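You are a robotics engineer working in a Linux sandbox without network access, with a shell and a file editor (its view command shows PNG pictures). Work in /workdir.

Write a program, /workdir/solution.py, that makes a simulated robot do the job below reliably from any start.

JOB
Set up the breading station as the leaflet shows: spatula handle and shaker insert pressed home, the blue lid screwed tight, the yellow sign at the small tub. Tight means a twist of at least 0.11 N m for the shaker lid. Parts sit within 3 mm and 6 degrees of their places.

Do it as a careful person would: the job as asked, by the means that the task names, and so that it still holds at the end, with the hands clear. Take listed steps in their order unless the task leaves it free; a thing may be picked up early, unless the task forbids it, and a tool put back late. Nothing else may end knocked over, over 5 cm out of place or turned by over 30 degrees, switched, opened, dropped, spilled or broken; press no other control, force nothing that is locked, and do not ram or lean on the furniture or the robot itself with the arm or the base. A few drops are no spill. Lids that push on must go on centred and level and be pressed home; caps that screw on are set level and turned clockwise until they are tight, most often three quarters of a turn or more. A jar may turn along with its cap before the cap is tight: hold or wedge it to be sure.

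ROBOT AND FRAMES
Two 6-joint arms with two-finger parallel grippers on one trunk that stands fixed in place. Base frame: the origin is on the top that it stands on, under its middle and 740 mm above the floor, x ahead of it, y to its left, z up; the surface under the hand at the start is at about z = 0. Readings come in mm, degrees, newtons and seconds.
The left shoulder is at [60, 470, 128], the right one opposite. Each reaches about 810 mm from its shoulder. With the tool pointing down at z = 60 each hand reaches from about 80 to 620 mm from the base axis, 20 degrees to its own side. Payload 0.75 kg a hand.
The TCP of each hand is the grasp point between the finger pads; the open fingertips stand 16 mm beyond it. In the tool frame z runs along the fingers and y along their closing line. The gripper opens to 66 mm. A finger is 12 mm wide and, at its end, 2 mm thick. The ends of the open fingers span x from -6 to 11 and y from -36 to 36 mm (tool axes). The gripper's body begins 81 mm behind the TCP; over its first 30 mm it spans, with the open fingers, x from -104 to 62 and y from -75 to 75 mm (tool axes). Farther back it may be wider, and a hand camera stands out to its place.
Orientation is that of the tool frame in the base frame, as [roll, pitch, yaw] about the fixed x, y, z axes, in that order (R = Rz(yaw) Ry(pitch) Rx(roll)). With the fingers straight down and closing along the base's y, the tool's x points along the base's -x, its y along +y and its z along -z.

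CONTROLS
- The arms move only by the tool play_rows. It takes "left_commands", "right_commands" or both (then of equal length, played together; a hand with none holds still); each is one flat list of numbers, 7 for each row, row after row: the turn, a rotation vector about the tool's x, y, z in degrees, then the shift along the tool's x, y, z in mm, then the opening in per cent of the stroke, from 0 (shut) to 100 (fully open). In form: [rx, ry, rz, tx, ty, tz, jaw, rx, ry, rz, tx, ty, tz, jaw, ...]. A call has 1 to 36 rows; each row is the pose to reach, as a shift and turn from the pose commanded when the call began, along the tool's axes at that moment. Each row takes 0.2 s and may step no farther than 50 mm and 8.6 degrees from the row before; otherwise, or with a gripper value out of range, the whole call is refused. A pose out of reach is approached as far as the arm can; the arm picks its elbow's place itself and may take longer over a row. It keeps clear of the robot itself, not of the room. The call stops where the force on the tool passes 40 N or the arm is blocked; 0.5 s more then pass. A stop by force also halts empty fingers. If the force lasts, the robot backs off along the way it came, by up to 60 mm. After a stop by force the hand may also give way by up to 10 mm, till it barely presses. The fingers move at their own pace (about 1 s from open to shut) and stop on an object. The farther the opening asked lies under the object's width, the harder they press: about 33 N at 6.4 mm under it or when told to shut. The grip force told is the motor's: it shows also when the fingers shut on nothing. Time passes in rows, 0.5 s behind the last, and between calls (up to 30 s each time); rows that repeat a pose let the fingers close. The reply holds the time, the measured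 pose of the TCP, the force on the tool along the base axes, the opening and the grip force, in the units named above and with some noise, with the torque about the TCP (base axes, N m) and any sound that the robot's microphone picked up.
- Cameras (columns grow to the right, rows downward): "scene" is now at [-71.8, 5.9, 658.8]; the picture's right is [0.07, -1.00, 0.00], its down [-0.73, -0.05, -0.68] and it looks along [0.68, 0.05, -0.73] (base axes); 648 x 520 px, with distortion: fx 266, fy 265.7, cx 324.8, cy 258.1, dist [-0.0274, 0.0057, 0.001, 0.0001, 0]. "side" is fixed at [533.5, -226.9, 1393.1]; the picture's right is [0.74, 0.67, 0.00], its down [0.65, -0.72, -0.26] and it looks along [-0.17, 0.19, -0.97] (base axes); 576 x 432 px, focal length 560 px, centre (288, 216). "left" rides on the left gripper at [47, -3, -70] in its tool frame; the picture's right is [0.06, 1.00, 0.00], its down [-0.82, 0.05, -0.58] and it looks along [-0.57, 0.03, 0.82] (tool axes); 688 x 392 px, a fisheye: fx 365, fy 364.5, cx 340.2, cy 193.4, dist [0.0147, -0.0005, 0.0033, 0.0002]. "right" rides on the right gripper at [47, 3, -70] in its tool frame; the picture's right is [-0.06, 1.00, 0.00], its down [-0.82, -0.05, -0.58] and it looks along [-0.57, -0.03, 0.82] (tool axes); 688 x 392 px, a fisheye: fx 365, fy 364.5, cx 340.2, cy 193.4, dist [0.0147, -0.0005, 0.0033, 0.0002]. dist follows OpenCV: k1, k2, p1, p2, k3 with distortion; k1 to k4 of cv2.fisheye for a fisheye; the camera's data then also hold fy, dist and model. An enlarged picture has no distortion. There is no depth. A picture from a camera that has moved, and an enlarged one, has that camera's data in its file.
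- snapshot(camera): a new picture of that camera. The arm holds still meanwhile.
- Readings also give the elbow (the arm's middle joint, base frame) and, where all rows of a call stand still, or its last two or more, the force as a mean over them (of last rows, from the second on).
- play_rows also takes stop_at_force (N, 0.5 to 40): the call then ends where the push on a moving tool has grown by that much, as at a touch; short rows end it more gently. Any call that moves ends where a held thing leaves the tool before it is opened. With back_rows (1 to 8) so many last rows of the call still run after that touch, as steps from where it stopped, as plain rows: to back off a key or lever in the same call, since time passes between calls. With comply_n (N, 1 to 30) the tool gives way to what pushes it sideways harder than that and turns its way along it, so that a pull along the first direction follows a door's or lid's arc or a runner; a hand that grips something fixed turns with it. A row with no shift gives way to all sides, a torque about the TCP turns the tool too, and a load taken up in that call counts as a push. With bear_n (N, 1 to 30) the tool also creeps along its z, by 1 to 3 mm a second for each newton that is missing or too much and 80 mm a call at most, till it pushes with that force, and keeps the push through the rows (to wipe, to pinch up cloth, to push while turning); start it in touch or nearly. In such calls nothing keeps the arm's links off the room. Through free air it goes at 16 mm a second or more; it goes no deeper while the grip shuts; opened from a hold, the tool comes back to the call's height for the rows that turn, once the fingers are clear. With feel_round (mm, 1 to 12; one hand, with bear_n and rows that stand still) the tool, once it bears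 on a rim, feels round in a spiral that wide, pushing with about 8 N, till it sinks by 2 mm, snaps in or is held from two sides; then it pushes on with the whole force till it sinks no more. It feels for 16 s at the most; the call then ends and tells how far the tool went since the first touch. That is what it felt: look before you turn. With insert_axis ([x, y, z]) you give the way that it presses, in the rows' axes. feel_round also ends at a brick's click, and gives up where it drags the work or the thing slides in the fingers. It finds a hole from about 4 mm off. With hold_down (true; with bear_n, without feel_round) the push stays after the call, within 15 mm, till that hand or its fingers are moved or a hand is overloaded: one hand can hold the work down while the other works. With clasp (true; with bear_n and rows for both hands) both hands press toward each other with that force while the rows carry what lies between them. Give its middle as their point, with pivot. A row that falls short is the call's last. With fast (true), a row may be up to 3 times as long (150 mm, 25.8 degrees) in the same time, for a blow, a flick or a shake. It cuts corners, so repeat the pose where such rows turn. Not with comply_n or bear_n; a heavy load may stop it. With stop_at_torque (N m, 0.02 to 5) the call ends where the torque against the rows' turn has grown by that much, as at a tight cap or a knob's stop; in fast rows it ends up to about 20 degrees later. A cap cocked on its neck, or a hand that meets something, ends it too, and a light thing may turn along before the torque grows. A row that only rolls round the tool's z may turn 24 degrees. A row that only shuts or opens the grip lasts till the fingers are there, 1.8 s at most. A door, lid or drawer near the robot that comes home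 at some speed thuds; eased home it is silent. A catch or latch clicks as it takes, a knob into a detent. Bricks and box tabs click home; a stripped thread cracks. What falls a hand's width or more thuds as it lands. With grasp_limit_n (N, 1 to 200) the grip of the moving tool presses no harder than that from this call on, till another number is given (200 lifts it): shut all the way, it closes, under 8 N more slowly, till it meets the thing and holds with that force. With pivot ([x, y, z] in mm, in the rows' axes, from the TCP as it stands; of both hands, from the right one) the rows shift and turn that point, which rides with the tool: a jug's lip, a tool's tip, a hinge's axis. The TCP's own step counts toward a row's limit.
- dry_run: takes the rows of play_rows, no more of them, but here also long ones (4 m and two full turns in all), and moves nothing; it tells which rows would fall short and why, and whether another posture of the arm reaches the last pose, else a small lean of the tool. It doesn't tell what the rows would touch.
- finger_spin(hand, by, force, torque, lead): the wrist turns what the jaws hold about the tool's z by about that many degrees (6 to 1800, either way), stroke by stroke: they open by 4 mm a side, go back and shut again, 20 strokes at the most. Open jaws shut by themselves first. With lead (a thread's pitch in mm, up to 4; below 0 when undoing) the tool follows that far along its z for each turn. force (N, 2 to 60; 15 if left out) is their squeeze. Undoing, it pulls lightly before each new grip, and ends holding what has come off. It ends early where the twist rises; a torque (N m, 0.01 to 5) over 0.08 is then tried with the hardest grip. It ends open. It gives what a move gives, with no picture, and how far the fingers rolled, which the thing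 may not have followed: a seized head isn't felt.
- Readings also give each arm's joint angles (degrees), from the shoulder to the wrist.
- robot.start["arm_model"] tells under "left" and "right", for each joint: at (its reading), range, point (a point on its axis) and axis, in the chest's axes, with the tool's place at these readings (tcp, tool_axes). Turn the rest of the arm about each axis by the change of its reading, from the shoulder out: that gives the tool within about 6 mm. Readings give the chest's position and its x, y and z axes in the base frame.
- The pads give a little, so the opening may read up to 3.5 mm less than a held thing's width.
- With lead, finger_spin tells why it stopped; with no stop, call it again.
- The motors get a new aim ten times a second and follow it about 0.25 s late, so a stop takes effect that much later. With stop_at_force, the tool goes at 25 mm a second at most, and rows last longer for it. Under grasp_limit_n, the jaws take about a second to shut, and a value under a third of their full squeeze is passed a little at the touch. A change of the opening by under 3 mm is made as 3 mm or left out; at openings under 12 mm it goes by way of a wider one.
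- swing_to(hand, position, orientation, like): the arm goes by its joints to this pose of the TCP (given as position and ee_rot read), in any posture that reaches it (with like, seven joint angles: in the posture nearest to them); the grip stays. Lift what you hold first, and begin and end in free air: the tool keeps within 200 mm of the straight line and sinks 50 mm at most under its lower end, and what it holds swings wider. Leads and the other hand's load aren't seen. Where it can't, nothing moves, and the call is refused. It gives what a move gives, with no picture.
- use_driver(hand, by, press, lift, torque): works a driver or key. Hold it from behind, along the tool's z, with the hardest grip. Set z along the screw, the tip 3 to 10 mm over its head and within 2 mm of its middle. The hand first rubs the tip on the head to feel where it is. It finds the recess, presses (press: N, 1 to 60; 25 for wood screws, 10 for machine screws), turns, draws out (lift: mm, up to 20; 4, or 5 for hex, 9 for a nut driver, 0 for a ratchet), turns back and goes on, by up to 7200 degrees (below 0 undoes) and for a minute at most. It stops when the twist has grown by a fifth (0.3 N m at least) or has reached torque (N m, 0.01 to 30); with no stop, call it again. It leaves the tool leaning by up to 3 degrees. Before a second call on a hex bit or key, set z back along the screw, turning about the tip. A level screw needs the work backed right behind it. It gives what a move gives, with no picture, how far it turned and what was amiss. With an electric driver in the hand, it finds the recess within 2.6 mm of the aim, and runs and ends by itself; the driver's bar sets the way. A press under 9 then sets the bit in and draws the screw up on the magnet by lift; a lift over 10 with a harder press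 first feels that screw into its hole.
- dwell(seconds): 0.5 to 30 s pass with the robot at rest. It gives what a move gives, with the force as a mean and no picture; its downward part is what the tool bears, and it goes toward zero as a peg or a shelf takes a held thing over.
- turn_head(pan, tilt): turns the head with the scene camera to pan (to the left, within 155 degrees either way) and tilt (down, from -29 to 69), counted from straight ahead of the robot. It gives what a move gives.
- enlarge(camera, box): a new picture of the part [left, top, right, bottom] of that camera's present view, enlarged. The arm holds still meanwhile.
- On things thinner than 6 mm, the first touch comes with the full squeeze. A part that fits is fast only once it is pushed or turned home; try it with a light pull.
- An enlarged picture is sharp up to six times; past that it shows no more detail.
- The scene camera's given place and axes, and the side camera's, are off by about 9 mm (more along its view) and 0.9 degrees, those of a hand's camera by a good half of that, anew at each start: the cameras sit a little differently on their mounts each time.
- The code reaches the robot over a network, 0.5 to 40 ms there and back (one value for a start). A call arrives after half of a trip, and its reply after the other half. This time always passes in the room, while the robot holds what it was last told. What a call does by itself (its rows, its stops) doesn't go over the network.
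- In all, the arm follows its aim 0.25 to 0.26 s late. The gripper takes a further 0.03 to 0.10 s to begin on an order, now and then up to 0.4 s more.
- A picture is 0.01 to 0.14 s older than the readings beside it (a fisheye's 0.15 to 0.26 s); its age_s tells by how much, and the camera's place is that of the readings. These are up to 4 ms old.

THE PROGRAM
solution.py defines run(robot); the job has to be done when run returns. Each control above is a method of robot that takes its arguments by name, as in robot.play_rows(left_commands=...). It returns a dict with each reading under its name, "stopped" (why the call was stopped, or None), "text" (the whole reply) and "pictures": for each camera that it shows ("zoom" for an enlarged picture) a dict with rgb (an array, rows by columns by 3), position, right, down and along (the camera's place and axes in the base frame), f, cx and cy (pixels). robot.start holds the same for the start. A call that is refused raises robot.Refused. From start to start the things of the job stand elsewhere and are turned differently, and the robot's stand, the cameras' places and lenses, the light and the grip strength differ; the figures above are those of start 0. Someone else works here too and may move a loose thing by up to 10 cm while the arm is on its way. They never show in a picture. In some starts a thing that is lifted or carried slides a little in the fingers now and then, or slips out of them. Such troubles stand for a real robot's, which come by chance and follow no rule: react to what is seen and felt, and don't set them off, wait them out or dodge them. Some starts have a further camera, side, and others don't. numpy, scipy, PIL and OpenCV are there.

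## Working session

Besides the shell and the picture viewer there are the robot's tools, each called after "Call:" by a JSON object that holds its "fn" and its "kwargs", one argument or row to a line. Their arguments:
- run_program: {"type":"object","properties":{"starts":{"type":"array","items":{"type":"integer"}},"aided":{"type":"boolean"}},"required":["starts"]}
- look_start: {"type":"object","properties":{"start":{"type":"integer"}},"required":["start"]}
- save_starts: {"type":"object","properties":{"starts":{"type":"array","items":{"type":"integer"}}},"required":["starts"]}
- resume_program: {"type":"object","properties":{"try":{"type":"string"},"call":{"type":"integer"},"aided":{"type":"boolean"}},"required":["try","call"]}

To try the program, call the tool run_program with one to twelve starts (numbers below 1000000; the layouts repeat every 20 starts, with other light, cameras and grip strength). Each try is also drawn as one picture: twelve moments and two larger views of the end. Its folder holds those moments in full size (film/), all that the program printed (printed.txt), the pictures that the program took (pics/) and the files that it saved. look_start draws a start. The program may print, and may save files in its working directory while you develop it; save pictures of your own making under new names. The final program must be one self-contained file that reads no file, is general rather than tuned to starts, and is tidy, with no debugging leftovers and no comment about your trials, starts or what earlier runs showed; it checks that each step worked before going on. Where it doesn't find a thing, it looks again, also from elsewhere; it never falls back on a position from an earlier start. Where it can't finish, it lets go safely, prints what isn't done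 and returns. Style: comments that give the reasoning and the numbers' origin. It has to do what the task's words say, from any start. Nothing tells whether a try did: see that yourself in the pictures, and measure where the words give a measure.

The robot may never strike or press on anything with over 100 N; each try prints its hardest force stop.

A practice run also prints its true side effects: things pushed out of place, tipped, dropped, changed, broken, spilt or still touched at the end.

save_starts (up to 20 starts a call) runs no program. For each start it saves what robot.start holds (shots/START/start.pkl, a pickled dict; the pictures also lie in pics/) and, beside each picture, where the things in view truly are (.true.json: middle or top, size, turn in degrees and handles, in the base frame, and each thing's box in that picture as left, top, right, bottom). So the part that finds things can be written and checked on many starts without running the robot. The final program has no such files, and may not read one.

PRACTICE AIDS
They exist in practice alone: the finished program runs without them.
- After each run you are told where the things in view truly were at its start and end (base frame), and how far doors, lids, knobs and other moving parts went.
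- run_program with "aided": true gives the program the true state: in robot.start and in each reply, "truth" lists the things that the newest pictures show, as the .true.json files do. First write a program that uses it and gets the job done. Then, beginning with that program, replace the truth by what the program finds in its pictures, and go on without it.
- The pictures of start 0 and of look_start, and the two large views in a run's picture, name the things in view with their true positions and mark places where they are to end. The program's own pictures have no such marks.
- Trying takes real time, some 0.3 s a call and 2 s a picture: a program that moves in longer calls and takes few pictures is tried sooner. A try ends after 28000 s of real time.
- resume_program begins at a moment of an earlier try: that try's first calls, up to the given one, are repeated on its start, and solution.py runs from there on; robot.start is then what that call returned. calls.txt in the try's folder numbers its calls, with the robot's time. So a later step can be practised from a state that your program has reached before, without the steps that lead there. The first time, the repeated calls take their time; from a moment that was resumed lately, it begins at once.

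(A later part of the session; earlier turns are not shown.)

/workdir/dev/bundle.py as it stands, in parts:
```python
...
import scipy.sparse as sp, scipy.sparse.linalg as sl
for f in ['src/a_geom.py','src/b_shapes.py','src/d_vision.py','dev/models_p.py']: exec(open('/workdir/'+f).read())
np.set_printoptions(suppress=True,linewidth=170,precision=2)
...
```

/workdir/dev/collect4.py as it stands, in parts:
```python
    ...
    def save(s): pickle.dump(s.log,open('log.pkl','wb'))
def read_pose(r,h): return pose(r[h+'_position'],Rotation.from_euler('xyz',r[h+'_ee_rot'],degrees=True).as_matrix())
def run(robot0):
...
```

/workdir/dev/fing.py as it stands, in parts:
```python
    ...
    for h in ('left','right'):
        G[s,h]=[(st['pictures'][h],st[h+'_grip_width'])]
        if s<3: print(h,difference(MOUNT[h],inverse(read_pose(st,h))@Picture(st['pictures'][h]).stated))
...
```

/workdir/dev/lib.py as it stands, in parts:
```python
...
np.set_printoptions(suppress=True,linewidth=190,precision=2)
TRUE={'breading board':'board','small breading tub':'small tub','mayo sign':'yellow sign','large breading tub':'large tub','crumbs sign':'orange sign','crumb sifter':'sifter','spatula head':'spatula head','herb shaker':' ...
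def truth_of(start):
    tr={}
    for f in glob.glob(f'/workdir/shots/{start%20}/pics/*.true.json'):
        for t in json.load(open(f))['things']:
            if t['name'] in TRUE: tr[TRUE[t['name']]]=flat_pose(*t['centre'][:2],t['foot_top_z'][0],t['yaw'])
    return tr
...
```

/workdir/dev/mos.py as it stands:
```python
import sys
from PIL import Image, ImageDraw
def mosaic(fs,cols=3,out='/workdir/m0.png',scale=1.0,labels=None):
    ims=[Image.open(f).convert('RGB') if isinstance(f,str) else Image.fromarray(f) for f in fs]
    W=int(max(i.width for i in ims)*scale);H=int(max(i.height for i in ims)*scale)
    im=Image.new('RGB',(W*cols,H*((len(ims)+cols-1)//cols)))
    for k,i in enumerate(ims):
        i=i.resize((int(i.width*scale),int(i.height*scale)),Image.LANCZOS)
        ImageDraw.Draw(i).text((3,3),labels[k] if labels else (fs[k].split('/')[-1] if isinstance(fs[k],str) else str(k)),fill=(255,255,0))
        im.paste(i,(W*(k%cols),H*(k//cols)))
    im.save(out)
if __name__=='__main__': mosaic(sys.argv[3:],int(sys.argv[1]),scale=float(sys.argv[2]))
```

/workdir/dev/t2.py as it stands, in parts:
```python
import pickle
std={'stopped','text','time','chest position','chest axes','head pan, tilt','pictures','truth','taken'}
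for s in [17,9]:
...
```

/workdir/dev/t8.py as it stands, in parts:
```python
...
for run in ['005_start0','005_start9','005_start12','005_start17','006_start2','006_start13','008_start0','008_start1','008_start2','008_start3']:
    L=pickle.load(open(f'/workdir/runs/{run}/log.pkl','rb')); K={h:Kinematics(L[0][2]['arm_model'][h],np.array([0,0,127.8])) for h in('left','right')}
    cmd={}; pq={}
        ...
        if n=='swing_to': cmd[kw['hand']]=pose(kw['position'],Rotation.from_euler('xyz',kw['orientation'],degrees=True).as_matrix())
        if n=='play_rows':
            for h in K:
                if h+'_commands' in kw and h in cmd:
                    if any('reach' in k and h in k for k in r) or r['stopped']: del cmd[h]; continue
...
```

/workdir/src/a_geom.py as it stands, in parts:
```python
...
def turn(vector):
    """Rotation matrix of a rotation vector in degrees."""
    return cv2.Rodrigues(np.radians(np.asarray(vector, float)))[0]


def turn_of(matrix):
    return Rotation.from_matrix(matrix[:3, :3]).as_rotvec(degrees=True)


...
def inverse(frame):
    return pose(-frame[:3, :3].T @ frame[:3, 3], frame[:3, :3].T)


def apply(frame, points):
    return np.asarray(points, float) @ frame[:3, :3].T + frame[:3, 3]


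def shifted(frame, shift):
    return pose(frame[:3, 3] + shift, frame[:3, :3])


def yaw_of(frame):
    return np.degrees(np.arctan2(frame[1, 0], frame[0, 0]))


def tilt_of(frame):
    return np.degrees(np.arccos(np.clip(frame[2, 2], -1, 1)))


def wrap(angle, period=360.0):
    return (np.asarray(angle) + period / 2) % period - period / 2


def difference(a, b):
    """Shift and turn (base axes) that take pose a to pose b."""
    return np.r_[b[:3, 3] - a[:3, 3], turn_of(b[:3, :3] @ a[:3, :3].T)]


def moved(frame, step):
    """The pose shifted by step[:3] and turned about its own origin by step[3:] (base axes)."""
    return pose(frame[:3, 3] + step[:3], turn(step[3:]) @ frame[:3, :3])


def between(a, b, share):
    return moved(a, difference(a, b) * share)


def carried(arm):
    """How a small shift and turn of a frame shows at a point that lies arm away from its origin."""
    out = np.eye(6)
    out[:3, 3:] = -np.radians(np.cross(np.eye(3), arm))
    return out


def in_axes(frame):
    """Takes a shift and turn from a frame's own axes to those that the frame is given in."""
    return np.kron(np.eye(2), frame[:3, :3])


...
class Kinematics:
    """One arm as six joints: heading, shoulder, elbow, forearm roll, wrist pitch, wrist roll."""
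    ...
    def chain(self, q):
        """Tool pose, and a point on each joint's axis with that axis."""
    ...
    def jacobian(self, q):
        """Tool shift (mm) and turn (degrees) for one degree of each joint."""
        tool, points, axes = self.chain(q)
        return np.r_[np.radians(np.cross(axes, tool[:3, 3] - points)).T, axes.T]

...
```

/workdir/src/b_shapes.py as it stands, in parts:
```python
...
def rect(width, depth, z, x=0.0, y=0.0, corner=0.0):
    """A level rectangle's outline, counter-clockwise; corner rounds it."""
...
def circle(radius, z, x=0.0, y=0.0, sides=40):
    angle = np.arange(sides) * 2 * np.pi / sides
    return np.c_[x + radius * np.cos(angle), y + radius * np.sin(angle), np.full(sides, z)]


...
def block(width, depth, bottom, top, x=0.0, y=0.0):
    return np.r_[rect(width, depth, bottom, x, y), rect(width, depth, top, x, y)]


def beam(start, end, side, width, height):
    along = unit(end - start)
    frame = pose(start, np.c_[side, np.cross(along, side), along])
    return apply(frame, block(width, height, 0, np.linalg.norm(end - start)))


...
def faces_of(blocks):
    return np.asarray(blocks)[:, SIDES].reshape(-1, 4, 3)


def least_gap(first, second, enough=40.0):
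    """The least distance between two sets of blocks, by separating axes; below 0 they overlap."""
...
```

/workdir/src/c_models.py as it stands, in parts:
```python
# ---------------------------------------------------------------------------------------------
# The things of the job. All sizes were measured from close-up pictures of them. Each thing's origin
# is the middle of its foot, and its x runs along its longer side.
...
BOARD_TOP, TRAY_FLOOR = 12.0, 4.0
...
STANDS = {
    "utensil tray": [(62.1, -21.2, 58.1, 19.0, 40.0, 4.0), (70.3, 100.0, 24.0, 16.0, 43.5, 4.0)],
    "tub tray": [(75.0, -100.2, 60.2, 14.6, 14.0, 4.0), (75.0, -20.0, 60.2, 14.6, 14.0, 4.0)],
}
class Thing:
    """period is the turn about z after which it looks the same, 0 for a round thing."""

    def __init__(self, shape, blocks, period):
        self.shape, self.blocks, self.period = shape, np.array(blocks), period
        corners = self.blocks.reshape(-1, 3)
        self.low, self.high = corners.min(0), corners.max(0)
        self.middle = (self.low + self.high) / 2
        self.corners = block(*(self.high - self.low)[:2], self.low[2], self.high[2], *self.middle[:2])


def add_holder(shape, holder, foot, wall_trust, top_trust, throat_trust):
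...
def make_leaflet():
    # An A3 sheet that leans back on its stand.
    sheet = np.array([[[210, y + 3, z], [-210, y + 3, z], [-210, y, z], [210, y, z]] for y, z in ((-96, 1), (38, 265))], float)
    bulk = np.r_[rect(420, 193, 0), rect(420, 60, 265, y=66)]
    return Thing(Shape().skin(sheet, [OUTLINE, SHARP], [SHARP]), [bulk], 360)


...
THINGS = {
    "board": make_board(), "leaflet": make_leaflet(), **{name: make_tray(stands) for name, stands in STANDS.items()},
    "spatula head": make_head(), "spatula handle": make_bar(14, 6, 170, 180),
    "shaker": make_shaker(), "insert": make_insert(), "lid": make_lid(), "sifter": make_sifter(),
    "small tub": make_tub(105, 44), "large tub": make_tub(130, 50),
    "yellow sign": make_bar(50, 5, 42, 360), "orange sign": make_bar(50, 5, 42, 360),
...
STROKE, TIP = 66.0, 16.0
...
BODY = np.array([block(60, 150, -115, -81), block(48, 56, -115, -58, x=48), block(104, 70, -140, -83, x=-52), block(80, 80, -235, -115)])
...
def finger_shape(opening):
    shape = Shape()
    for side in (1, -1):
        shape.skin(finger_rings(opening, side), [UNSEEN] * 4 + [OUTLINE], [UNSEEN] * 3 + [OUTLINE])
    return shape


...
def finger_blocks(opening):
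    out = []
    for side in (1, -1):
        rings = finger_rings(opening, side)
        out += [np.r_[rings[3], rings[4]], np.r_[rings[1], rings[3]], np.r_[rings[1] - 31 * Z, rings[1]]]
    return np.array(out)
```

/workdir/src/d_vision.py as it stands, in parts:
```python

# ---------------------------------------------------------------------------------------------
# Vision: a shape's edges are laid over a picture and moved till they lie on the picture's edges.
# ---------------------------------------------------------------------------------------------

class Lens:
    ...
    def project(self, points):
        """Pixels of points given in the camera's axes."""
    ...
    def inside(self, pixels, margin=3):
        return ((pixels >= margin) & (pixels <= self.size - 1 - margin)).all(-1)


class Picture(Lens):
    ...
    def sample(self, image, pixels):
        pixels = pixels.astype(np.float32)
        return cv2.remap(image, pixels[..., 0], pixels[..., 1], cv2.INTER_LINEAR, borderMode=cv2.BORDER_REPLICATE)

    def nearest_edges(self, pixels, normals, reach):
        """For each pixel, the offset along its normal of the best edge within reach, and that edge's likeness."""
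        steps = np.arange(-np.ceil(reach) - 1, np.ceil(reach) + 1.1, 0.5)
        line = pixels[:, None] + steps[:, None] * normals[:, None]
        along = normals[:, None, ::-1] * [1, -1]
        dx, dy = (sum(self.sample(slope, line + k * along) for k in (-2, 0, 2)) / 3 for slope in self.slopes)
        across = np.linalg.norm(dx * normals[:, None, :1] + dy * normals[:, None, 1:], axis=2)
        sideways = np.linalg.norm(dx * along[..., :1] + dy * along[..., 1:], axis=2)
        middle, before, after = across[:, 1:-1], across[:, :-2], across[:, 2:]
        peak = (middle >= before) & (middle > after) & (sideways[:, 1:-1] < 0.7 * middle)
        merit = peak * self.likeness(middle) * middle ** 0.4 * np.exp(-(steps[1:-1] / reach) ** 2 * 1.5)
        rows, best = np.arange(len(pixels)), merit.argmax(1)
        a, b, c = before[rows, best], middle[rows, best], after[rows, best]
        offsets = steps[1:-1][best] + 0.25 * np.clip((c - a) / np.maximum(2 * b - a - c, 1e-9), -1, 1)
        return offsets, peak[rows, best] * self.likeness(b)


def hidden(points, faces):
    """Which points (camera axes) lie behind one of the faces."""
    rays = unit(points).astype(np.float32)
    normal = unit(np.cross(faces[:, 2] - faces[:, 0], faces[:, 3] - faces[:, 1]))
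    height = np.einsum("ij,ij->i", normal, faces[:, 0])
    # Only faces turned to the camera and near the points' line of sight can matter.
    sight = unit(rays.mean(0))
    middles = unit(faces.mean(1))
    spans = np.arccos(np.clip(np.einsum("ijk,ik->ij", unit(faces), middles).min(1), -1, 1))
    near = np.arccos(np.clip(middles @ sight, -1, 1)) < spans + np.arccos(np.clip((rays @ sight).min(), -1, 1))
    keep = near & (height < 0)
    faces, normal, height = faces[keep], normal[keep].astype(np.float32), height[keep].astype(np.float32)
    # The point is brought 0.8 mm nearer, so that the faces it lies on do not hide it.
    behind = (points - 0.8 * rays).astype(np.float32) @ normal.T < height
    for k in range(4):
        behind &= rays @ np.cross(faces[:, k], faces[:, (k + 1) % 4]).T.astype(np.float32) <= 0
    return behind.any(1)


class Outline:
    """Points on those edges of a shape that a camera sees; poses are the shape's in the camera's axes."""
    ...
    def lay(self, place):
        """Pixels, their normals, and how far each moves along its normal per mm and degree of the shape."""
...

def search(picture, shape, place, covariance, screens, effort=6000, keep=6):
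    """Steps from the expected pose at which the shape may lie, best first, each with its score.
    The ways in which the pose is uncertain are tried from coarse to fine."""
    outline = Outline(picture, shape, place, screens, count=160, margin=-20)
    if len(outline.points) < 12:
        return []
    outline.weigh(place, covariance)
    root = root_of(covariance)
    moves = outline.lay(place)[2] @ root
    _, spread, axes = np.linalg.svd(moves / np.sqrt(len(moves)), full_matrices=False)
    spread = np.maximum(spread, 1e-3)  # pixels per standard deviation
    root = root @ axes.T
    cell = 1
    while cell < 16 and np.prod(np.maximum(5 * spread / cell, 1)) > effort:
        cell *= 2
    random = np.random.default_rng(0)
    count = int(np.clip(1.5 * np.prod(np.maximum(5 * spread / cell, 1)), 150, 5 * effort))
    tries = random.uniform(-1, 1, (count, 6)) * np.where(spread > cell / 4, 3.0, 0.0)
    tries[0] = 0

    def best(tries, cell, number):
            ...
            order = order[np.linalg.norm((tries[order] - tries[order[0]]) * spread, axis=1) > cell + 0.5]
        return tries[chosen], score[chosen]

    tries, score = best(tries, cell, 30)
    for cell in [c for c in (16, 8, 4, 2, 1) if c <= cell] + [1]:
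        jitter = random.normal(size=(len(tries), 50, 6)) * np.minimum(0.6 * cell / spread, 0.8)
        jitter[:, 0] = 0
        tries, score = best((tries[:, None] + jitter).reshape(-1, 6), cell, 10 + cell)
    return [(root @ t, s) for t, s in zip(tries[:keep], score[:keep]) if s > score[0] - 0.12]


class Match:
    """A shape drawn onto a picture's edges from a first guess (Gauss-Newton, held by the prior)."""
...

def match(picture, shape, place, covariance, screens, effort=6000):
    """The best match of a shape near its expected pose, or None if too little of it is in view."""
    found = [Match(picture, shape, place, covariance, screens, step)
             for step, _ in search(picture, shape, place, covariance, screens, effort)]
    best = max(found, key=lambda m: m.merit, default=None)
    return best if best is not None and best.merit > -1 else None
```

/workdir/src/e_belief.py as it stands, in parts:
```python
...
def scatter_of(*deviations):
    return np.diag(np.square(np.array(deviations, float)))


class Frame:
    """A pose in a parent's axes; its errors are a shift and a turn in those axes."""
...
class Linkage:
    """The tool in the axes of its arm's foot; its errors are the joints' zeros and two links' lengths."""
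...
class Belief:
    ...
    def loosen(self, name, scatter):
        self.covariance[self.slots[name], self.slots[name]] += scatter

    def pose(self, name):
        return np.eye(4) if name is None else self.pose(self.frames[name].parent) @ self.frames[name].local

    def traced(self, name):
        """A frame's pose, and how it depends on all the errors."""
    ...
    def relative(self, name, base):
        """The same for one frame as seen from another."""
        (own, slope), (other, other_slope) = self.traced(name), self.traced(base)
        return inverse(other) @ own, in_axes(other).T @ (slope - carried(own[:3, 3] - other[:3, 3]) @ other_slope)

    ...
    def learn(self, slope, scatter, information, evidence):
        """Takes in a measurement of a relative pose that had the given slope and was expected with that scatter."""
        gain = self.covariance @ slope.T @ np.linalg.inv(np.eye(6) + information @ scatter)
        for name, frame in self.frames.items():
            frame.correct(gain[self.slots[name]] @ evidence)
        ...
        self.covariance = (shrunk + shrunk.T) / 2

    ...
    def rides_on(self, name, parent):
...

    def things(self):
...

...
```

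View /workdir/m0.png

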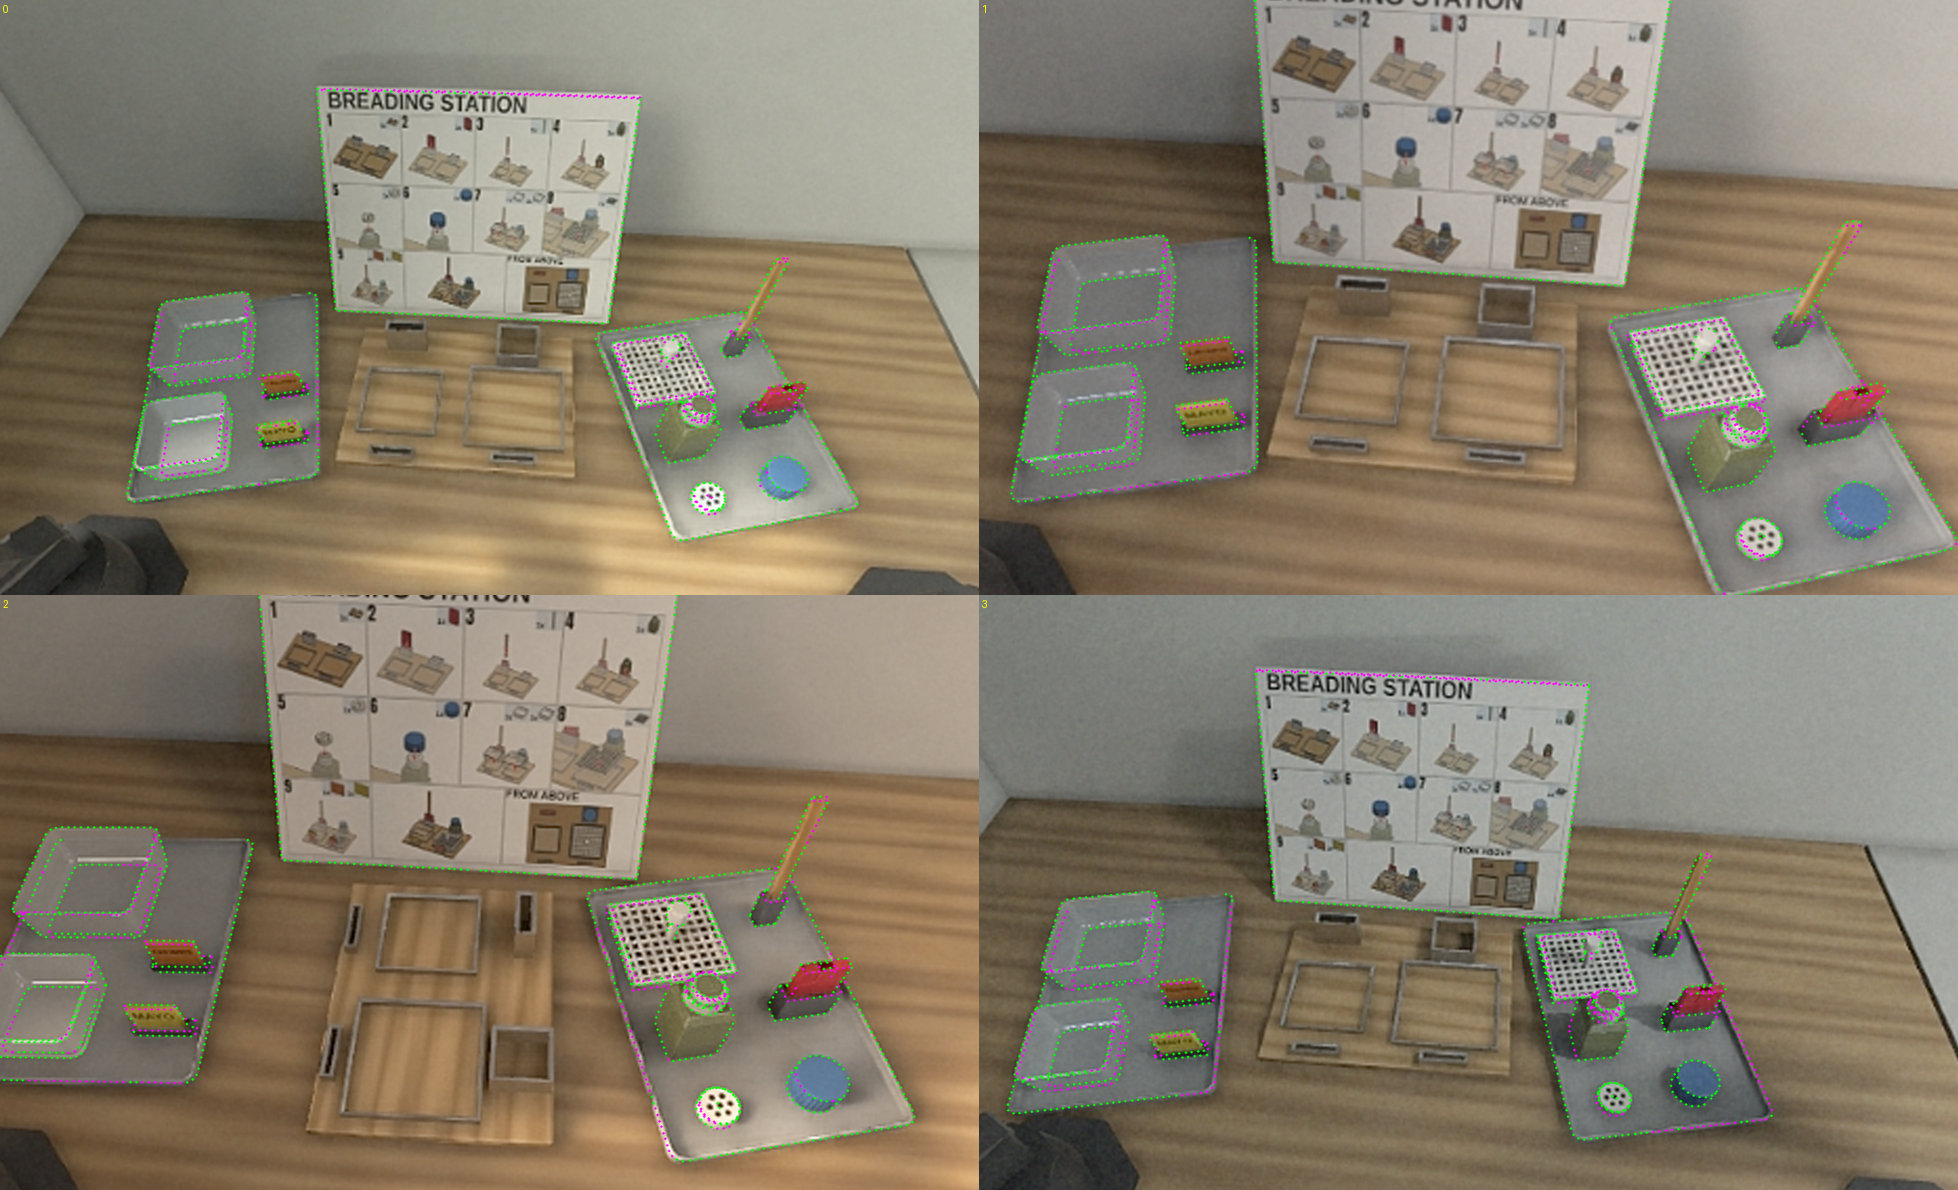

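```bash
cd /workdir; python3 - <<'EOF'
s=open('src/c_models.py').read()
s=s.replace("for y, z in ((-96, 1), (38, 265))","for y, z in ((-98, 1), (55, 265))").replace("An A3 sheet that leans back on its stand.","A sheet that leans back by 30 degrees on its stand.").replace("rect(420, 60, 265, y=66)","rect(420, 44, 265, y=75)")
s=s.replace('''    """period is the turn about z after which it looks the same, 0 for a round thing."""
''','''    """period is the turn about z after which it looks the same, 0 for a round thing."""
''')
s=s.replace('''        self.corners = block(*(self.high - self.low)[:2], self.low[2], self.high[2], *self.middle[:2])
''','''        self.corners = block(*(self.high - self.low)[:2], self.low[2], self.high[2], *self.middle[:2])
        self.spots = 0.55 * self.blocks[0] + 0.45 * self.blocks[0].mean(0)  # well inside, so they show its colour
''')
s=s.replace('''

# ---------------------------------------------------------------------------------------------
# The gripper''','''# Their colours in the pictures, as red against green and yellow against blue (see Picture).
TINTS = {
    "utensil tray": (0.02, 0.08), "tub tray": (0.0, 0.05), "leaflet": (0.03, 0.1), "spatula head": (1.2, 0.6),
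    "spatula handle": (0.37, 0.77), "shaker": (0.0, 0.39), "insert": (0.03, 0.1), "lid": (-0.4, -0.55),
    "sifter": (0.03, 0.1), "yellow sign": (0.15, 0.92), "orange sign": (0.52, 0.84),
}


# ---------------------------------------------------------------------------------------------
# The gripper''')
open('src/c_models.py','w').write(s)
s=open('src/d_vision.py').read()
s=s.replace('''    def nearest_edges(self''','''    def tinted(self, pixels, tint):
        """0 to 1 for each pixel: how near it is to a colour. Shade and glare change a colour's strength most."""
        off = self.sample(self.colour, pixels)[..., 1:] - tint
        spread = np.linalg.inv(np.diag([0.09, 0.13]) ** 2 + 0.05 * np.outer(tint, tint))
        return np.exp(-0.5 * np.einsum("...i,ij,...j->...", off, spread, off))

    def nearest_edges(self''')
s=s.replace('''def match(picture, shape, place, covariance, screens, effort=6000):
    """The best match of a shape near its expected pose, or None if too little of it is in view."""
    found = [Match(picture, shape, place, covariance, screens, step)
             for step, _ in search(picture, shape, place, covariance, screens, effort)]
''','''def match(picture, shape, place, covariance, screens, keep=4):
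    """The best match of a shape near its expected pose, or None if too little of it is in view."""
    found = [Match(picture, shape, place, covariance, screens, step)
             for step in search(picture, shape, place, covariance, screens, keep)]
''')
s=s.replace("def search(picture, shape, place, covariance, screens, effort=6000, keep=6):","def search(picture, shape, place, covariance, screens, keep, effort=6000):")
s=s.replace("best first, each with its score.","best first.")
s=s.replace("return [(root @ t, s) for t, s in","return [root @ t for t, s in")
s=s.replace('''    root = root @ axes.T
''','''    if spread[0] < 1.2:
        return [np.zeros(6)]
    root = root @ axes.T
''')
open('src/d_vision.py','w').write(s)
EOF
cat > src/f_arm.py <<'EOF'


# ---------------------------------------------------------------------------------------------
# The arms. "Joints" are always the true angles; the readings lack the zeros that the belief finds.
# ---------------------------------------------------------------------------------------------

class Trouble(Exception):
    """A step did not go as planned."""


class Arm:
    def __init__(self, cell, name):
        self.cell, self.name, self.camera = cell, name, name + " camera"
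        start, belief = cell.robot.start, cell.belief
        self.model = Kinematics(start["arm_model"][name], np.array(start["chest position"]))
        self.linkage = Linkage(name + " foot", self.model)
        self.take(start)
        self.mount = inverse(self.reading) @ Lens(start["pictures"][name]).stated
        # Spreads of the errors of foot, joint zeros, link lengths and camera mount, as calibrations of both arms gave them.
        foot, axes = carried(-self.model.shoulder), in_axes(self.mount)
        belief.put(name + " foot", Frame(None, np.eye(4)), foot @ scatter_of(3, 3, 3, 0.45, 0.45, 0.45) @ foot.T)
        belief.put(name, self.linkage, scatter_of(1.1, 1.1, 1.1, 2.4, 1.4, 2.4, 1.3, 1.3))
        belief.put(self.camera, Frame(name, self.mount), axes @ scatter_of(3, 3, 5.5, 0.36, 0.36, 0.36) @ axes.T)
        self.heading, self.jaw = np.zeros(6), self.opening
        self.command = self.command_for(self.joints, self.heading)

    def take(self, reply):
        angles = Rotation.from_euler("xyz", reply[self.name + "_ee_rot"], degrees=True)
        self.reading = pose(reply[self.name + "_position"], angles.as_matrix())
        self.linkage.reading = self.model.joints(self.reading)
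        self.opening = reply[self.name + "_grip_width"]

    @property
    def joints(self):
        return self.linkage.joints

    @property
    def tool(self):
        return self.cell.belief.pose(self.name)

    @property
    def load(self):
        return next((name for name in THINGS if name in self.cell.belief.frames and self.cell.belief.frames[name].parent == self.name), None)

    def tool_at(self, joints):
        return self.cell.belief.pose(self.linkage.parent) @ self.linkage.true.tool(joints)

    def joints_for(self, tool):
        return self.linkage.true.joints(inverse(self.cell.belief.pose(self.linkage.parent)) @ tool)

    def strain(self, joints):
        """0 in an easy posture, rising toward a straight or folded elbow, a straight wrist or a joint's end."""
        reading = joints - self.linkage.zeros
        spare = np.minimum(reading - self.model.limits[:, 0], self.model.limits[:, 1] - reading).min()
        shares = np.array([(70 - reading[2]) / 36, (reading[2] - 135) / 20, (40 - reading[4]) / 22, (25 - spare) / 19])
        return np.inf if shares.max() > 1 else 3 * (np.maximum(shares, 0) ** 2).sum()

    def blocks(self, joints, opening):
        """The fingers' blocks, and those of the gripper's body and the two links."""
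        tool, points, axes = self.linkage.true.chain(joints)
        links = [beam(points[k], points[k + 1], axes[1], 80, 90) for k in (1, 2)]
        foot = self.cell.belief.pose(self.linkage.parent)
        return apply(foot @ tool, finger_blocks(round(opening))), apply(foot, np.r_[apply(tool, BODY), links])

    def command_for(self, joints, heading):
        """What the motors must be told so that the joints come to rest here after moving in the given directions.
        They sag in proportion to the moment arms of upper arm, forearm and hand (in m), and friction holds them
        back by a band; both were fitted to readings of slow moves."""
        tool, points, axes = self.model.chain(joints)
        masses = np.array([points[1:3].mean(0), points[2:4].mean(0), apply(tool, [-8, 0, -110])])
        beyond = np.arange(6)[:, None] < [2, 4, 6]
        moment = (np.einsum("ijk,ik->ij", np.cross(masses - points[:, None], -Z), axes) * beyond).sum(1) / 1000
        band = np.array([0.22, 0.18 + 0.57 * abs(moment[1]), 0.5, 0.12, 0.1, 0.3])
        return joints - self.linkage.zeros - moment * [0, 1.24, 1.38, 3.2, 4.1, -4.0] + band * heading

    def play(self, commands, **options):
        start = inverse(self.model.tool(self.command))
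        steps = [start @ self.model.tool(command) for command in commands]
        rows = [np.r_[turn_of(step), step[:3, 3], np.clip(100 * self.jaw / STROKE, 0, 100)] for step in steps]
        self.command = commands[-1]
        return self.cell.call("play_rows", **{self.name + "_commands": np.ravel(rows).tolist()}, **options)

    def spaced(self, stations, step, angle=7.0):
        """Joint angles from the first station (left out) to the last, with the tool's steps within the limits."""
        out = []
        for a, b in zip(stations, stations[1:]):
            rates = np.array([self.model.jacobian(a + (b - a) * share) @ (b - a) for share in (0, 0.25, 0.5, 0.75, 1)])
            count = 1.05 * (np.linalg.norm(rates.reshape(-1, 2, 3), axis=2) / [step, angle]).max()
            out += list(np.linspace(a, b, int(count) + 2)[1:])
        return out

    def follow(self, stations, step=40.0, touching=False, **options):
        """Runs through joint stations at step mm a row. Returns why it was stopped, or None."""
        before, commands, heading = self.joints, [self.command], self.heading
        path = self.spaced([before] + list(stations), step, min(7.0, step / 2))
        for a, b in zip([before] + path, path):
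            heading = np.where(np.abs(b - a) > 0.01, np.sign(b - a), heading)
            commands += self.spaced([commands[-1], self.command_for(b, heading)], 49.0, 8.3)
        commands, stopped = commands[1:], None
        while commands and not stopped:
            # The rows of one call are all counted from its start, so it stays well under half a turn.
            first = self.model.tool(self.command)
            far = [np.linalg.norm(difference(first, self.model.tool(command))[3:]) > 100 for command in commands[:36]]
            count = far.index(True) if any(far) else len(far)
            reply = self.play(commands[:count], **options)
            stopped = reply["stopped"] or next((key for key in reply if "out of reach" in key), None)
            commands = commands[count:]
        self.heading = heading
        if stopped or not touching:
            self.resync(np.abs(self.joints - before) > 0.15 if not stopped else True)
        return stopped

    def resync(self, sliding=True):
        """A joint that has just slid lies at the edge of its band, and any other within it; that tells the command."""
        ahead, behind = self.command_for(self.joints, 1.5), self.command_for(self.joints, -1.5)
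        self.command = np.where(sliding, self.command_for(self.joints, self.heading), np.clip(self.command, behind, ahead))

    def line(self, goal, start=None):
        """Joint stations along a straight way of the tool."""
        start = self.tool if start is None else start
        count = int(np.linalg.norm(goal[:3, 3] - start[:3, 3]) / 25) + 1
        return [self.joints_for(between(start, goal, (k + 1) / count)) for k in range(count)]

    def nudge(self, shift, point=None, **options):
        """A fine shift of a point that rides with the tool. The wrist's joints stick and slip by half a degree,
        so only the three big joints move."""
        rates = self.linkage.true.jacobian(self.joints)
        if point is not None:
            rates = carried(point - self.tool[:3, 3]) @ rates
        before, change = self.joints, np.r_[np.linalg.solve(rates[:3, :3], shift), 0, 0, 0]
        moving = np.abs(change) > 0.025
        self.heading = np.where(moving, np.sign(change), self.heading)
        goal = np.where(moving, self.command_for(before + change, self.heading), self.command)
        reply = self.play(self.spaced([self.command, goal], 5.0) + [goal], **options)
        if reply["stopped"]:
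            self.resync()
        return reply["stopped"], moving & (np.abs(self.joints - before) > 0.1)

    def settle_at(self, goal, tolerance, point=(0, 0, 0)):
        """Brings a point (tool axes) to where it lies with the tool at goal, in free air."""
        for _ in range(4):
            at = apply(self.tool, point)
            miss = apply(goal, point) - at
            note(f"      settle {self.name} {miss.round(1)} turn {difference(self.tool, goal)[3:].round(1)}")  #DBG
            if np.linalg.norm(miss) < tolerance:
                break
            stopped, sliding = self.nudge(miss, at)
            if stopped:
                raise Trouble(f"the {self.name} hand met something")
            self.resync(sliding)

    def grip(self, opening, **options):
        self.jaw = opening
        return self.play([self.command] * 2, **options)
EOF
cat > src/g_sight.py <<'EOF'


# ---------------------------------------------------------------------------------------------
# Sight: taking pictures, following known things in them, and seeking things that are not known.
# ---------------------------------------------------------------------------------------------

GOOD_MATCH = 0.45  # true matches reach 0.5 to 0.9, chance ones stay under 0.4
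SUPPORTS = {"board": BOARD_TOP, "utensil tray": TRAY_FLOOR, "tub tray": TRAY_FLOOR}


class Cell:
    """The robot with its belief."""

    def __init__(self, robot):
        self.robot, self.belief, self.at_rest, self.sounds = robot, Belief(), True, ""
        self.arms = {name: Arm(self, name) for name in ("left", "right")}
        self.lenses = {name: Lens(robot.start["pictures"][name]) for name in ("scene", "left", "right")}
        self.belief.put("head", Frame(None, self.lenses["scene"].stated), np.zeros((6, 6)))
        self.belief.put("scene camera", Frame("head", np.eye(4)), scatter_of(6, 6, 10, 0.7, 0.7, 0.7))

    def call(self, control, **arguments):
        reply = getattr(self.robot, control)(**arguments)
        for arm in self.arms.values():
            before = arm.linkage.reading
            arm.take(reply)
            # What the error model leaves out grows with the way that the joints have gone.
            way = np.abs(arm.linkage.reading - before).sum()
            self.belief.loosen(arm.name, way / 100 * scatter_of(0.04, 0.04, 0.04, 0.08, 0.08, 0.08, 0, 0))
        self.at_rest = control == "dwell"
        return reply

    def other(self, arm):
        return self.arms["left" if arm.name == "right" else "right"]

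    def picture(self, camera, around=None):
        """A picture, enlarged about some points if they are given; its pose is the belief's frame "view"."""
        if not self.at_rest:
            self.call("dwell", seconds=0.5)  # the arm still creeps by half a millimetre when a move returns
        box = None if around is None else self.box(camera, around)
        if box is None:
            picture = Picture(self.robot.snapshot(camera=camera)["pictures"][camera])
        else:
            picture = Picture(self.robot.enlarge(camera=camera, box=box)["pictures"]["zoom"])
        if camera == "scene" and box is None:
            self.belief.frames["head"].local = picture.stated
        nominal = self.belief.pose("head") if camera == "scene" else self.arms[camera].reading @ self.arms[camera].mount
        aim = pose(rotation=(inverse(nominal) @ picture.stated)[:3, :3])
        shake = (0.05, 0.01) if camera == "scene" else (0.25, 0.07)
        self.belief.put("view", Frame(camera + " camera", aim), scatter_of(*np.repeat(shake, 3)))
        note_picture(self, camera, picture)  #DBG
        return picture

    def box(self, camera, points):
        lens, local = self.lenses[camera], apply(inverse(self.belief.pose(camera + " camera")), points)
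        pixels = lens.project(local)
        half = np.maximum(np.ptp(pixels, axis=0) / 2 + 6, lens.size.min() / 12)
        if local[:, 2].min() < 20 or half.max() > 0.45 * lens.size.min():
            return None
        middle = np.clip((pixels.min(0) + pixels.max(0)) / 2, half, lens.size - half)
        return np.r_[middle - half, middle + half].tolist()

    def corners(self, name, margin=0.0):
        thing = THINGS[name]
        return apply(self.belief.pose(name), thing.corners + margin * np.sign(thing.corners - thing.middle))

    def screens(self, but, camera="view"):
        """Faces, in a camera's axes, of all that may hide something from it."""
        faces = [apply(self.belief.pose(name), THINGS[name].shape.faces) for name in self.belief.things() if name != but]
        for arm in self.arms.values():
            if arm.name != but:
                faces.append(apply(arm.tool, finger_shape(arm.opening).faces))
            if not self.belief.rides_on(camera, arm.name):
                faces.append(faces_of(arm.blocks(arm.joints, arm.opening)[1]))
        return apply(inverse(self.belief.pose(camera)), np.concatenate(faces))

    def fit(self, picture, name, keep=4):
        """Matches a thing, or a hand's fingers, near where the belief has it. Returns the match and what learn needs."""
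        shape = finger_shape(self.arms[name].opening) if name in self.arms else THINGS[name].shape
        place, slope = self.belief.relative(name, "view")
        # No shape is exact, so each view of it has a small error of its own.
        own = (0.35, 0.4) if name in self.arms else (0.6, 0.2) if name in (*STANDS, "leaflet") else (0.15, 0.12)
        scatter = slope @ self.belief.covariance @ slope.T + scatter_of(*np.repeat(own, 3))
        found = match(picture, shape, place, scatter, self.screens(name), keep)
        note_match(self, picture, name, found, place)  #DBG
        return found, slope, scatter

    def observe(self, picture, name):
        """Learns from a thing in a picture. True if it is there, False if it is not, None if the picture cannot tell."""
        found, slope, scatter = self.fit(picture, name)
        if found is None or found.count < 25:
            return None
        if found.quality < GOOD_MATCH or found.surprise > 40:
            return False
        self.belief.learn(slope, scatter, found.information, found.evidence)
        return True

    def look(self, camera, names, around=None):
        picture = self.picture(camera, around)
        return {name: self.observe(picture, name) for name in names if name in self.belief.frames}

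    def ground(self, points):
        """Height of the table, tray or board at some points."""
        height = np.zeros(len(points))
        for name, level in SUPPORTS.items():
            if name in self.belief.frames:
                local = apply(inverse(self.belief.pose(name)), points)
                height[(np.abs(local[:, :2]) < THINGS[name].high[:2]).all(1)] = level
        return height

    def candidates(self, picture, name, middle, radius, rest):
        """Poses within a circle of the table, turned about the vertical from a resting pose, where a thing's colour and
        outline fit the picture. Each comes with its score and with the coarseness of the grid that was tried."""
        thing, view = THINGS[name], inverse(self.belief.pose("view"))
        corners = apply(rest, thing.corners)
        rest = shifted(rest, -np.r_[corners.mean(0)[:2], corners[:, 2].min()])
        reach = np.linalg.norm(np.ptp(corners, axis=0)[:2]) / 2
        pixel = apply(view, np.r_[middle[:2], 0])[2] / picture.focal[0]
        cell = int(2 ** np.clip(np.round(np.log2(np.sort(thing.high - thing.low)[1] / pixel / 18)), 1, 4))
        pitch = cell * pixel
        ticks = np.arange(-radius, radius + 1, pitch)
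        grid = np.array(np.meshgrid(ticks, ticks, 0)).reshape(3, -1).T
        grid = grid[np.linalg.norm(grid, axis=1) <= radius] + np.r_[middle[:2], 0]
        grid[:, 2] = 0 if name in (*SUPPORTS, "leaflet") else self.ground(grid)
        grid = grid[picture.inside(picture.project(apply(view, grid + apply(rest, thing.middle))))]
        period = thing.period if tilt_of(rest) < 1 else 360
        turns = int(np.radians(period) * reach / pitch) + 1
        found = []
        for yaw in np.arange(turns) * period / turns:
            turned, spots = pose(rotation=Z * yaw) @ rest, grid
            if name in TINTS and len(spots):
                pixels = picture.project(apply(view, spots[:, None] + apply(turned, thing.spots)))
                tint = np.concatenate([picture.tinted(part, TINTS[name]).mean(1) for part in np.array_split(pixels, len(pixels) // 20000 + 1)])
                spots = spots[tint > max(0.2, 0.6 * tint.max())]
            if not len(spots):
                continue
            anchor = np.median(spots, axis=0)
            place = view @ shifted(turned, anchor)
            outline = Outline(picture, thing.shape, place, np.zeros((0, 4, 3)), count=90, margin=-500)
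            if len(outline.points) < 12:
                continue
            outline.worth = outline.trust / outline.trust.sum()
            scores = outline.scores(place, np.c_[(spots - anchor) @ view[:3, :3].T, 0 * spots], cell)
            found += [(scores[k], shifted(turned, spots[k]), (pitch, period / turns)) for k in np.argsort(-scores)[:12]]
        return found

    def seek(self, picture, name, middle, radius, rests=(np.eye(4),), tries=5):
        """The best pose for a thing in a picture as (quality, pose), or None. The belief is left as it was."""
        found = sorted((c for rest in rests for c in self.candidates(picture, name, middle, radius, rest)), key=lambda c: -c[0])
        others = self.belief.blocks([other for other in self.belief.things() if other != name and (
            other not in SUPPORTS or name in (*SUPPORTS, "leaflet"))])
        known, view = self.belief.traced("view")
        screens, tried, best = self.screens(name), [], None
        for _, guess, (pitch, step) in found:
            offsets = [np.linalg.norm(apply(guess, THINGS[name].corners) - corners, axis=1).max() for corners in tried]
            if len(tried) == tries or min(offsets, default=np.inf) < 3 * pitch:
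                continue
            if len(others) and least_gap(apply(guess, THINGS[name].blocks), others) < -4 - 1.5 * pitch:
                continue
            tried.append(apply(guess, THINGS[name].corners))
            slope = in_axes(known).T @ carried(guess[:3, 3] - known[:3, 3]) @ view
            scatter = slope @ self.belief.covariance @ slope.T
            scatter += in_axes(known).T @ scatter_of(pitch, pitch, 1, 1, 1, step + 0.1) @ in_axes(known)
            place = inverse(known) @ guess
            fit = match(picture, THINGS[name].shape, place, scatter, screens, keep=1)
            note(f"      seek {name} {guess[:3, 3].round()} {yaw_of(guess):.0f} {_:.2f} -> {fit and round(fit.quality, 2)}")  #DBG
            if fit is not None and fit.count >= 25 and fit.quality > (best[0] if best else GOOD_MATCH):
                exact = known @ moved(place, fit.step)
                # It is slid along the line of sight till it rests on its ground again.
                ray = exact[:3, 3] - known[:3, 3]
                spun = turn(Z * difference(guess, exact)[5]) @ guess[:3, :3]
                best = fit.quality, pose(known[:3, 3] + ray * (guess[2, 3] - known[2, 3]) / ray[2], spun)
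        return best

    def enter(self, picture, name, place):
        """Puts a thing that was found into the belief: it rests on its ground, and is known as well as the picture shows it."""
        on_table = name in (*SUPPORTS, "leaflet")
        self.belief.put(name, Frame(None, place), scatter_of(4, 4, *((0.2, 0.05, 0.05) if on_table else (0.7, 1, 1)), 2))
        return self.observe(picture, name)
EOF
cat > dev/hooks.py <<'EOF'


# ---- development hooks (not in the final program)
import os as _os, time as _time, pickle as _pickle
class Dev:
    log = None; t0 = _time.process_time(); pending = None; count = 0; truth = {}; now = 0.0; save = True; keep = []
def note(text):
    if Dev.log is None: Dev.log = open('log.txt', 'w', buffering=1)
    Dev.log.write(f"{Dev.now:6.1f} {_time.process_time() - Dev.t0:5.1f} {text}\n")
def flush_picture():
    if Dev.pending is not None and Dev.save:
        name, im = Dev.pending
        _os.makedirs('over', exist_ok=True); cv2.imwrite(f'over/{name}.jpg', im[..., ::-1], [cv2.IMWRITE_JPEG_QUALITY, 88])
    Dev.pending = None
def note_picture(cell, camera, picture):
    flush_picture(); Dev.count += 1
    Dev.pending = (f"{Dev.count:03d}_{camera}", np.ascontiguousarray(cv2.LUT(picture.rgb, (255 * (np.arange(256) / 255.) ** 0.7).astype(np.uint8))))
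    note(f"   picture {Dev.count} {camera} f {picture.focal[0]:.0f}")
def note_match(cell, picture, name, found, place):
    if found is None: note(f"      {name}: not in view"); return
    w = cell.belief.pose('view')[:3, :3]
    note(f"      {name}: q {found.quality:.2f} n {found.count} sur {found.surprise:.0f} step {(w @ found.step[:3]).round(1)} {(w @ found.step[3:]).round(1)}")
    px = found.outline.lay(moved(place, found.step))[0]
    for p, o, wt in zip(px, found.offsets, found.weight):
        colour = ((0, 255, 0) if abs(o) < 1 and wt > 0 else (255, 0, 255)) if found.quality >= GOOD_MATCH else (255, 0, 0)
        cv2.circle(Dev.pending[1], tuple(np.rint(p * 4).astype(int)), 3, colour, -1, cv2.LINE_AA, 2)
EOF
cat > dev/t10.py <<'EOF'
exec(open('/workdir/dev/lib.py').read()); exec(open('/workdir/dev/hooks.py').read()); os.makedirs('/tmp/w',exist_ok=True); os.chdir('/tmp/w')
class Fake:
    def __init__(s,L): s.start=L[0][2]; s.L=L
for s in [int(a) for a in sys.argv[1:]] or (0,1,2,3,4,7,9,12,15,17,18):
    L=pickle.load(open(f'/workdir/runs/008_start{s}/log.pkl','rb')); tr=truth_of(s); note(f'=== {s}')
    ds=[list(r['pictures'].values())[0] for n,k,r in L if n in('snapshot','enlarge')][:4]
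    rb=Fake(L); c=Cell(rb)
    for a in c.arms.values(): a.take([r for n,k,r in L if n=='turn_head'][0])
    def pic(k):
        rb.snapshot=lambda camera:{'pictures':{'scene':ds[k]}}
        return c.picture('scene')
    t=time.process_time(); o=[]
    def go(p,n,mid,rad,**k):
        t=time.process_time(); f=c.seek(p,n,mid,rad,**k)
        if f is None: o.append(f'{n}: NONE'); return
        c.enter(p,n,f[1]); d=difference(tr[n],c.belief.pose(n)) if n in tr else np.zeros(6)
        o.append(f'{n[:10]} {f[0]:.2f} {np.linalg.norm(d[:2]):.0f}mm {wrap(d[5],THINGS[n].period or 1e-3):.0f}d {time.process_time()-t:.1f}s |')
    p=pic(0); go(p,'board',(400,0),450); p=pic(1); c.observe(p,'board'); p=pic(0); go(p,'leaflet',(550,0),450)
    go(p,'utensil tray',(400,0),650); go(p,'tub tray',(400,0),650)
    p=pic(2); go(p,'tub tray',tr['tub tray'][:2,3],20)
    for n in ('large tub','small tub','yellow sign','orange sign'): go(p,n,tr['tub tray'][:2,3],200)
    print(s,*o)
flush_picture()
EOF
python3 dev/t10.py 0 1 3 17
```

```text
0 board 0.64 9mm 1d 7.7s | leaflet 0.88 12mm 1d 4.3s | utensil tr 0.79 13mm 0d 6.5s | tub tray 0.72 676mm -178d 5.5s | tub tray 0.72 7mm 0d 1.4s | large tub 0.74 7mm 0d 2.1s | small tub 0.73 8mm 0d 1.7s | yellow sig 0.91 8mm 0d 2.6s | orange sig 0.88 7mm 180d 2.4s |
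1 board 0.70 12mm -1d 13.8s | leaflet 0.82 9mm 1d 2.4s | utensil tr 0.76 9mm -0d 2.7s | tub tray 0.89 521mm -14d 2.4s | tub tray 0.59 12mm -1d 1.5s | large tub 0.77 11mm -1d 2.0s | small tub 0.74 11mm -1d 1.6s | yellow sig 0.87 10mm -1d 2.3s | orange sig 0.83 10mm -1d 2.3s |
3 board 0.64 3mm -1d 9.2s | leaflet 0.85 4mm 1d 7.2s | utensil tr 0.75 6mm -0d 10.5s | tub tray 0.72 687mm -166d 9.6s | tub tray 0.68 3mm -0d 1.7s | large tub 0.81 2mm -0d 2.3s | small tub 0.78 3mm -0d 1.8s | yellow sig 0.91 1mm 180d 2.3s | orange sig 0.92 1mm -1d 2.4s |
17 board 0.80 13mm 1d 15.2s | leaflet 0.83 15mm 2d 1.9s | utensil tr 0.80 14mm 1d 1.7s | tub tray 0.72 657mm -168d 1.6s | tub tray 0.62 8mm 1d 1.8s | large tub 0.74 11mm 1d 2.1s | small tub 0.78 8mm 1d 1.8s | yellow sig 0.87 9mm -179d 3.0s | orange sig 0.87 10mm -180d 3.6s |
```

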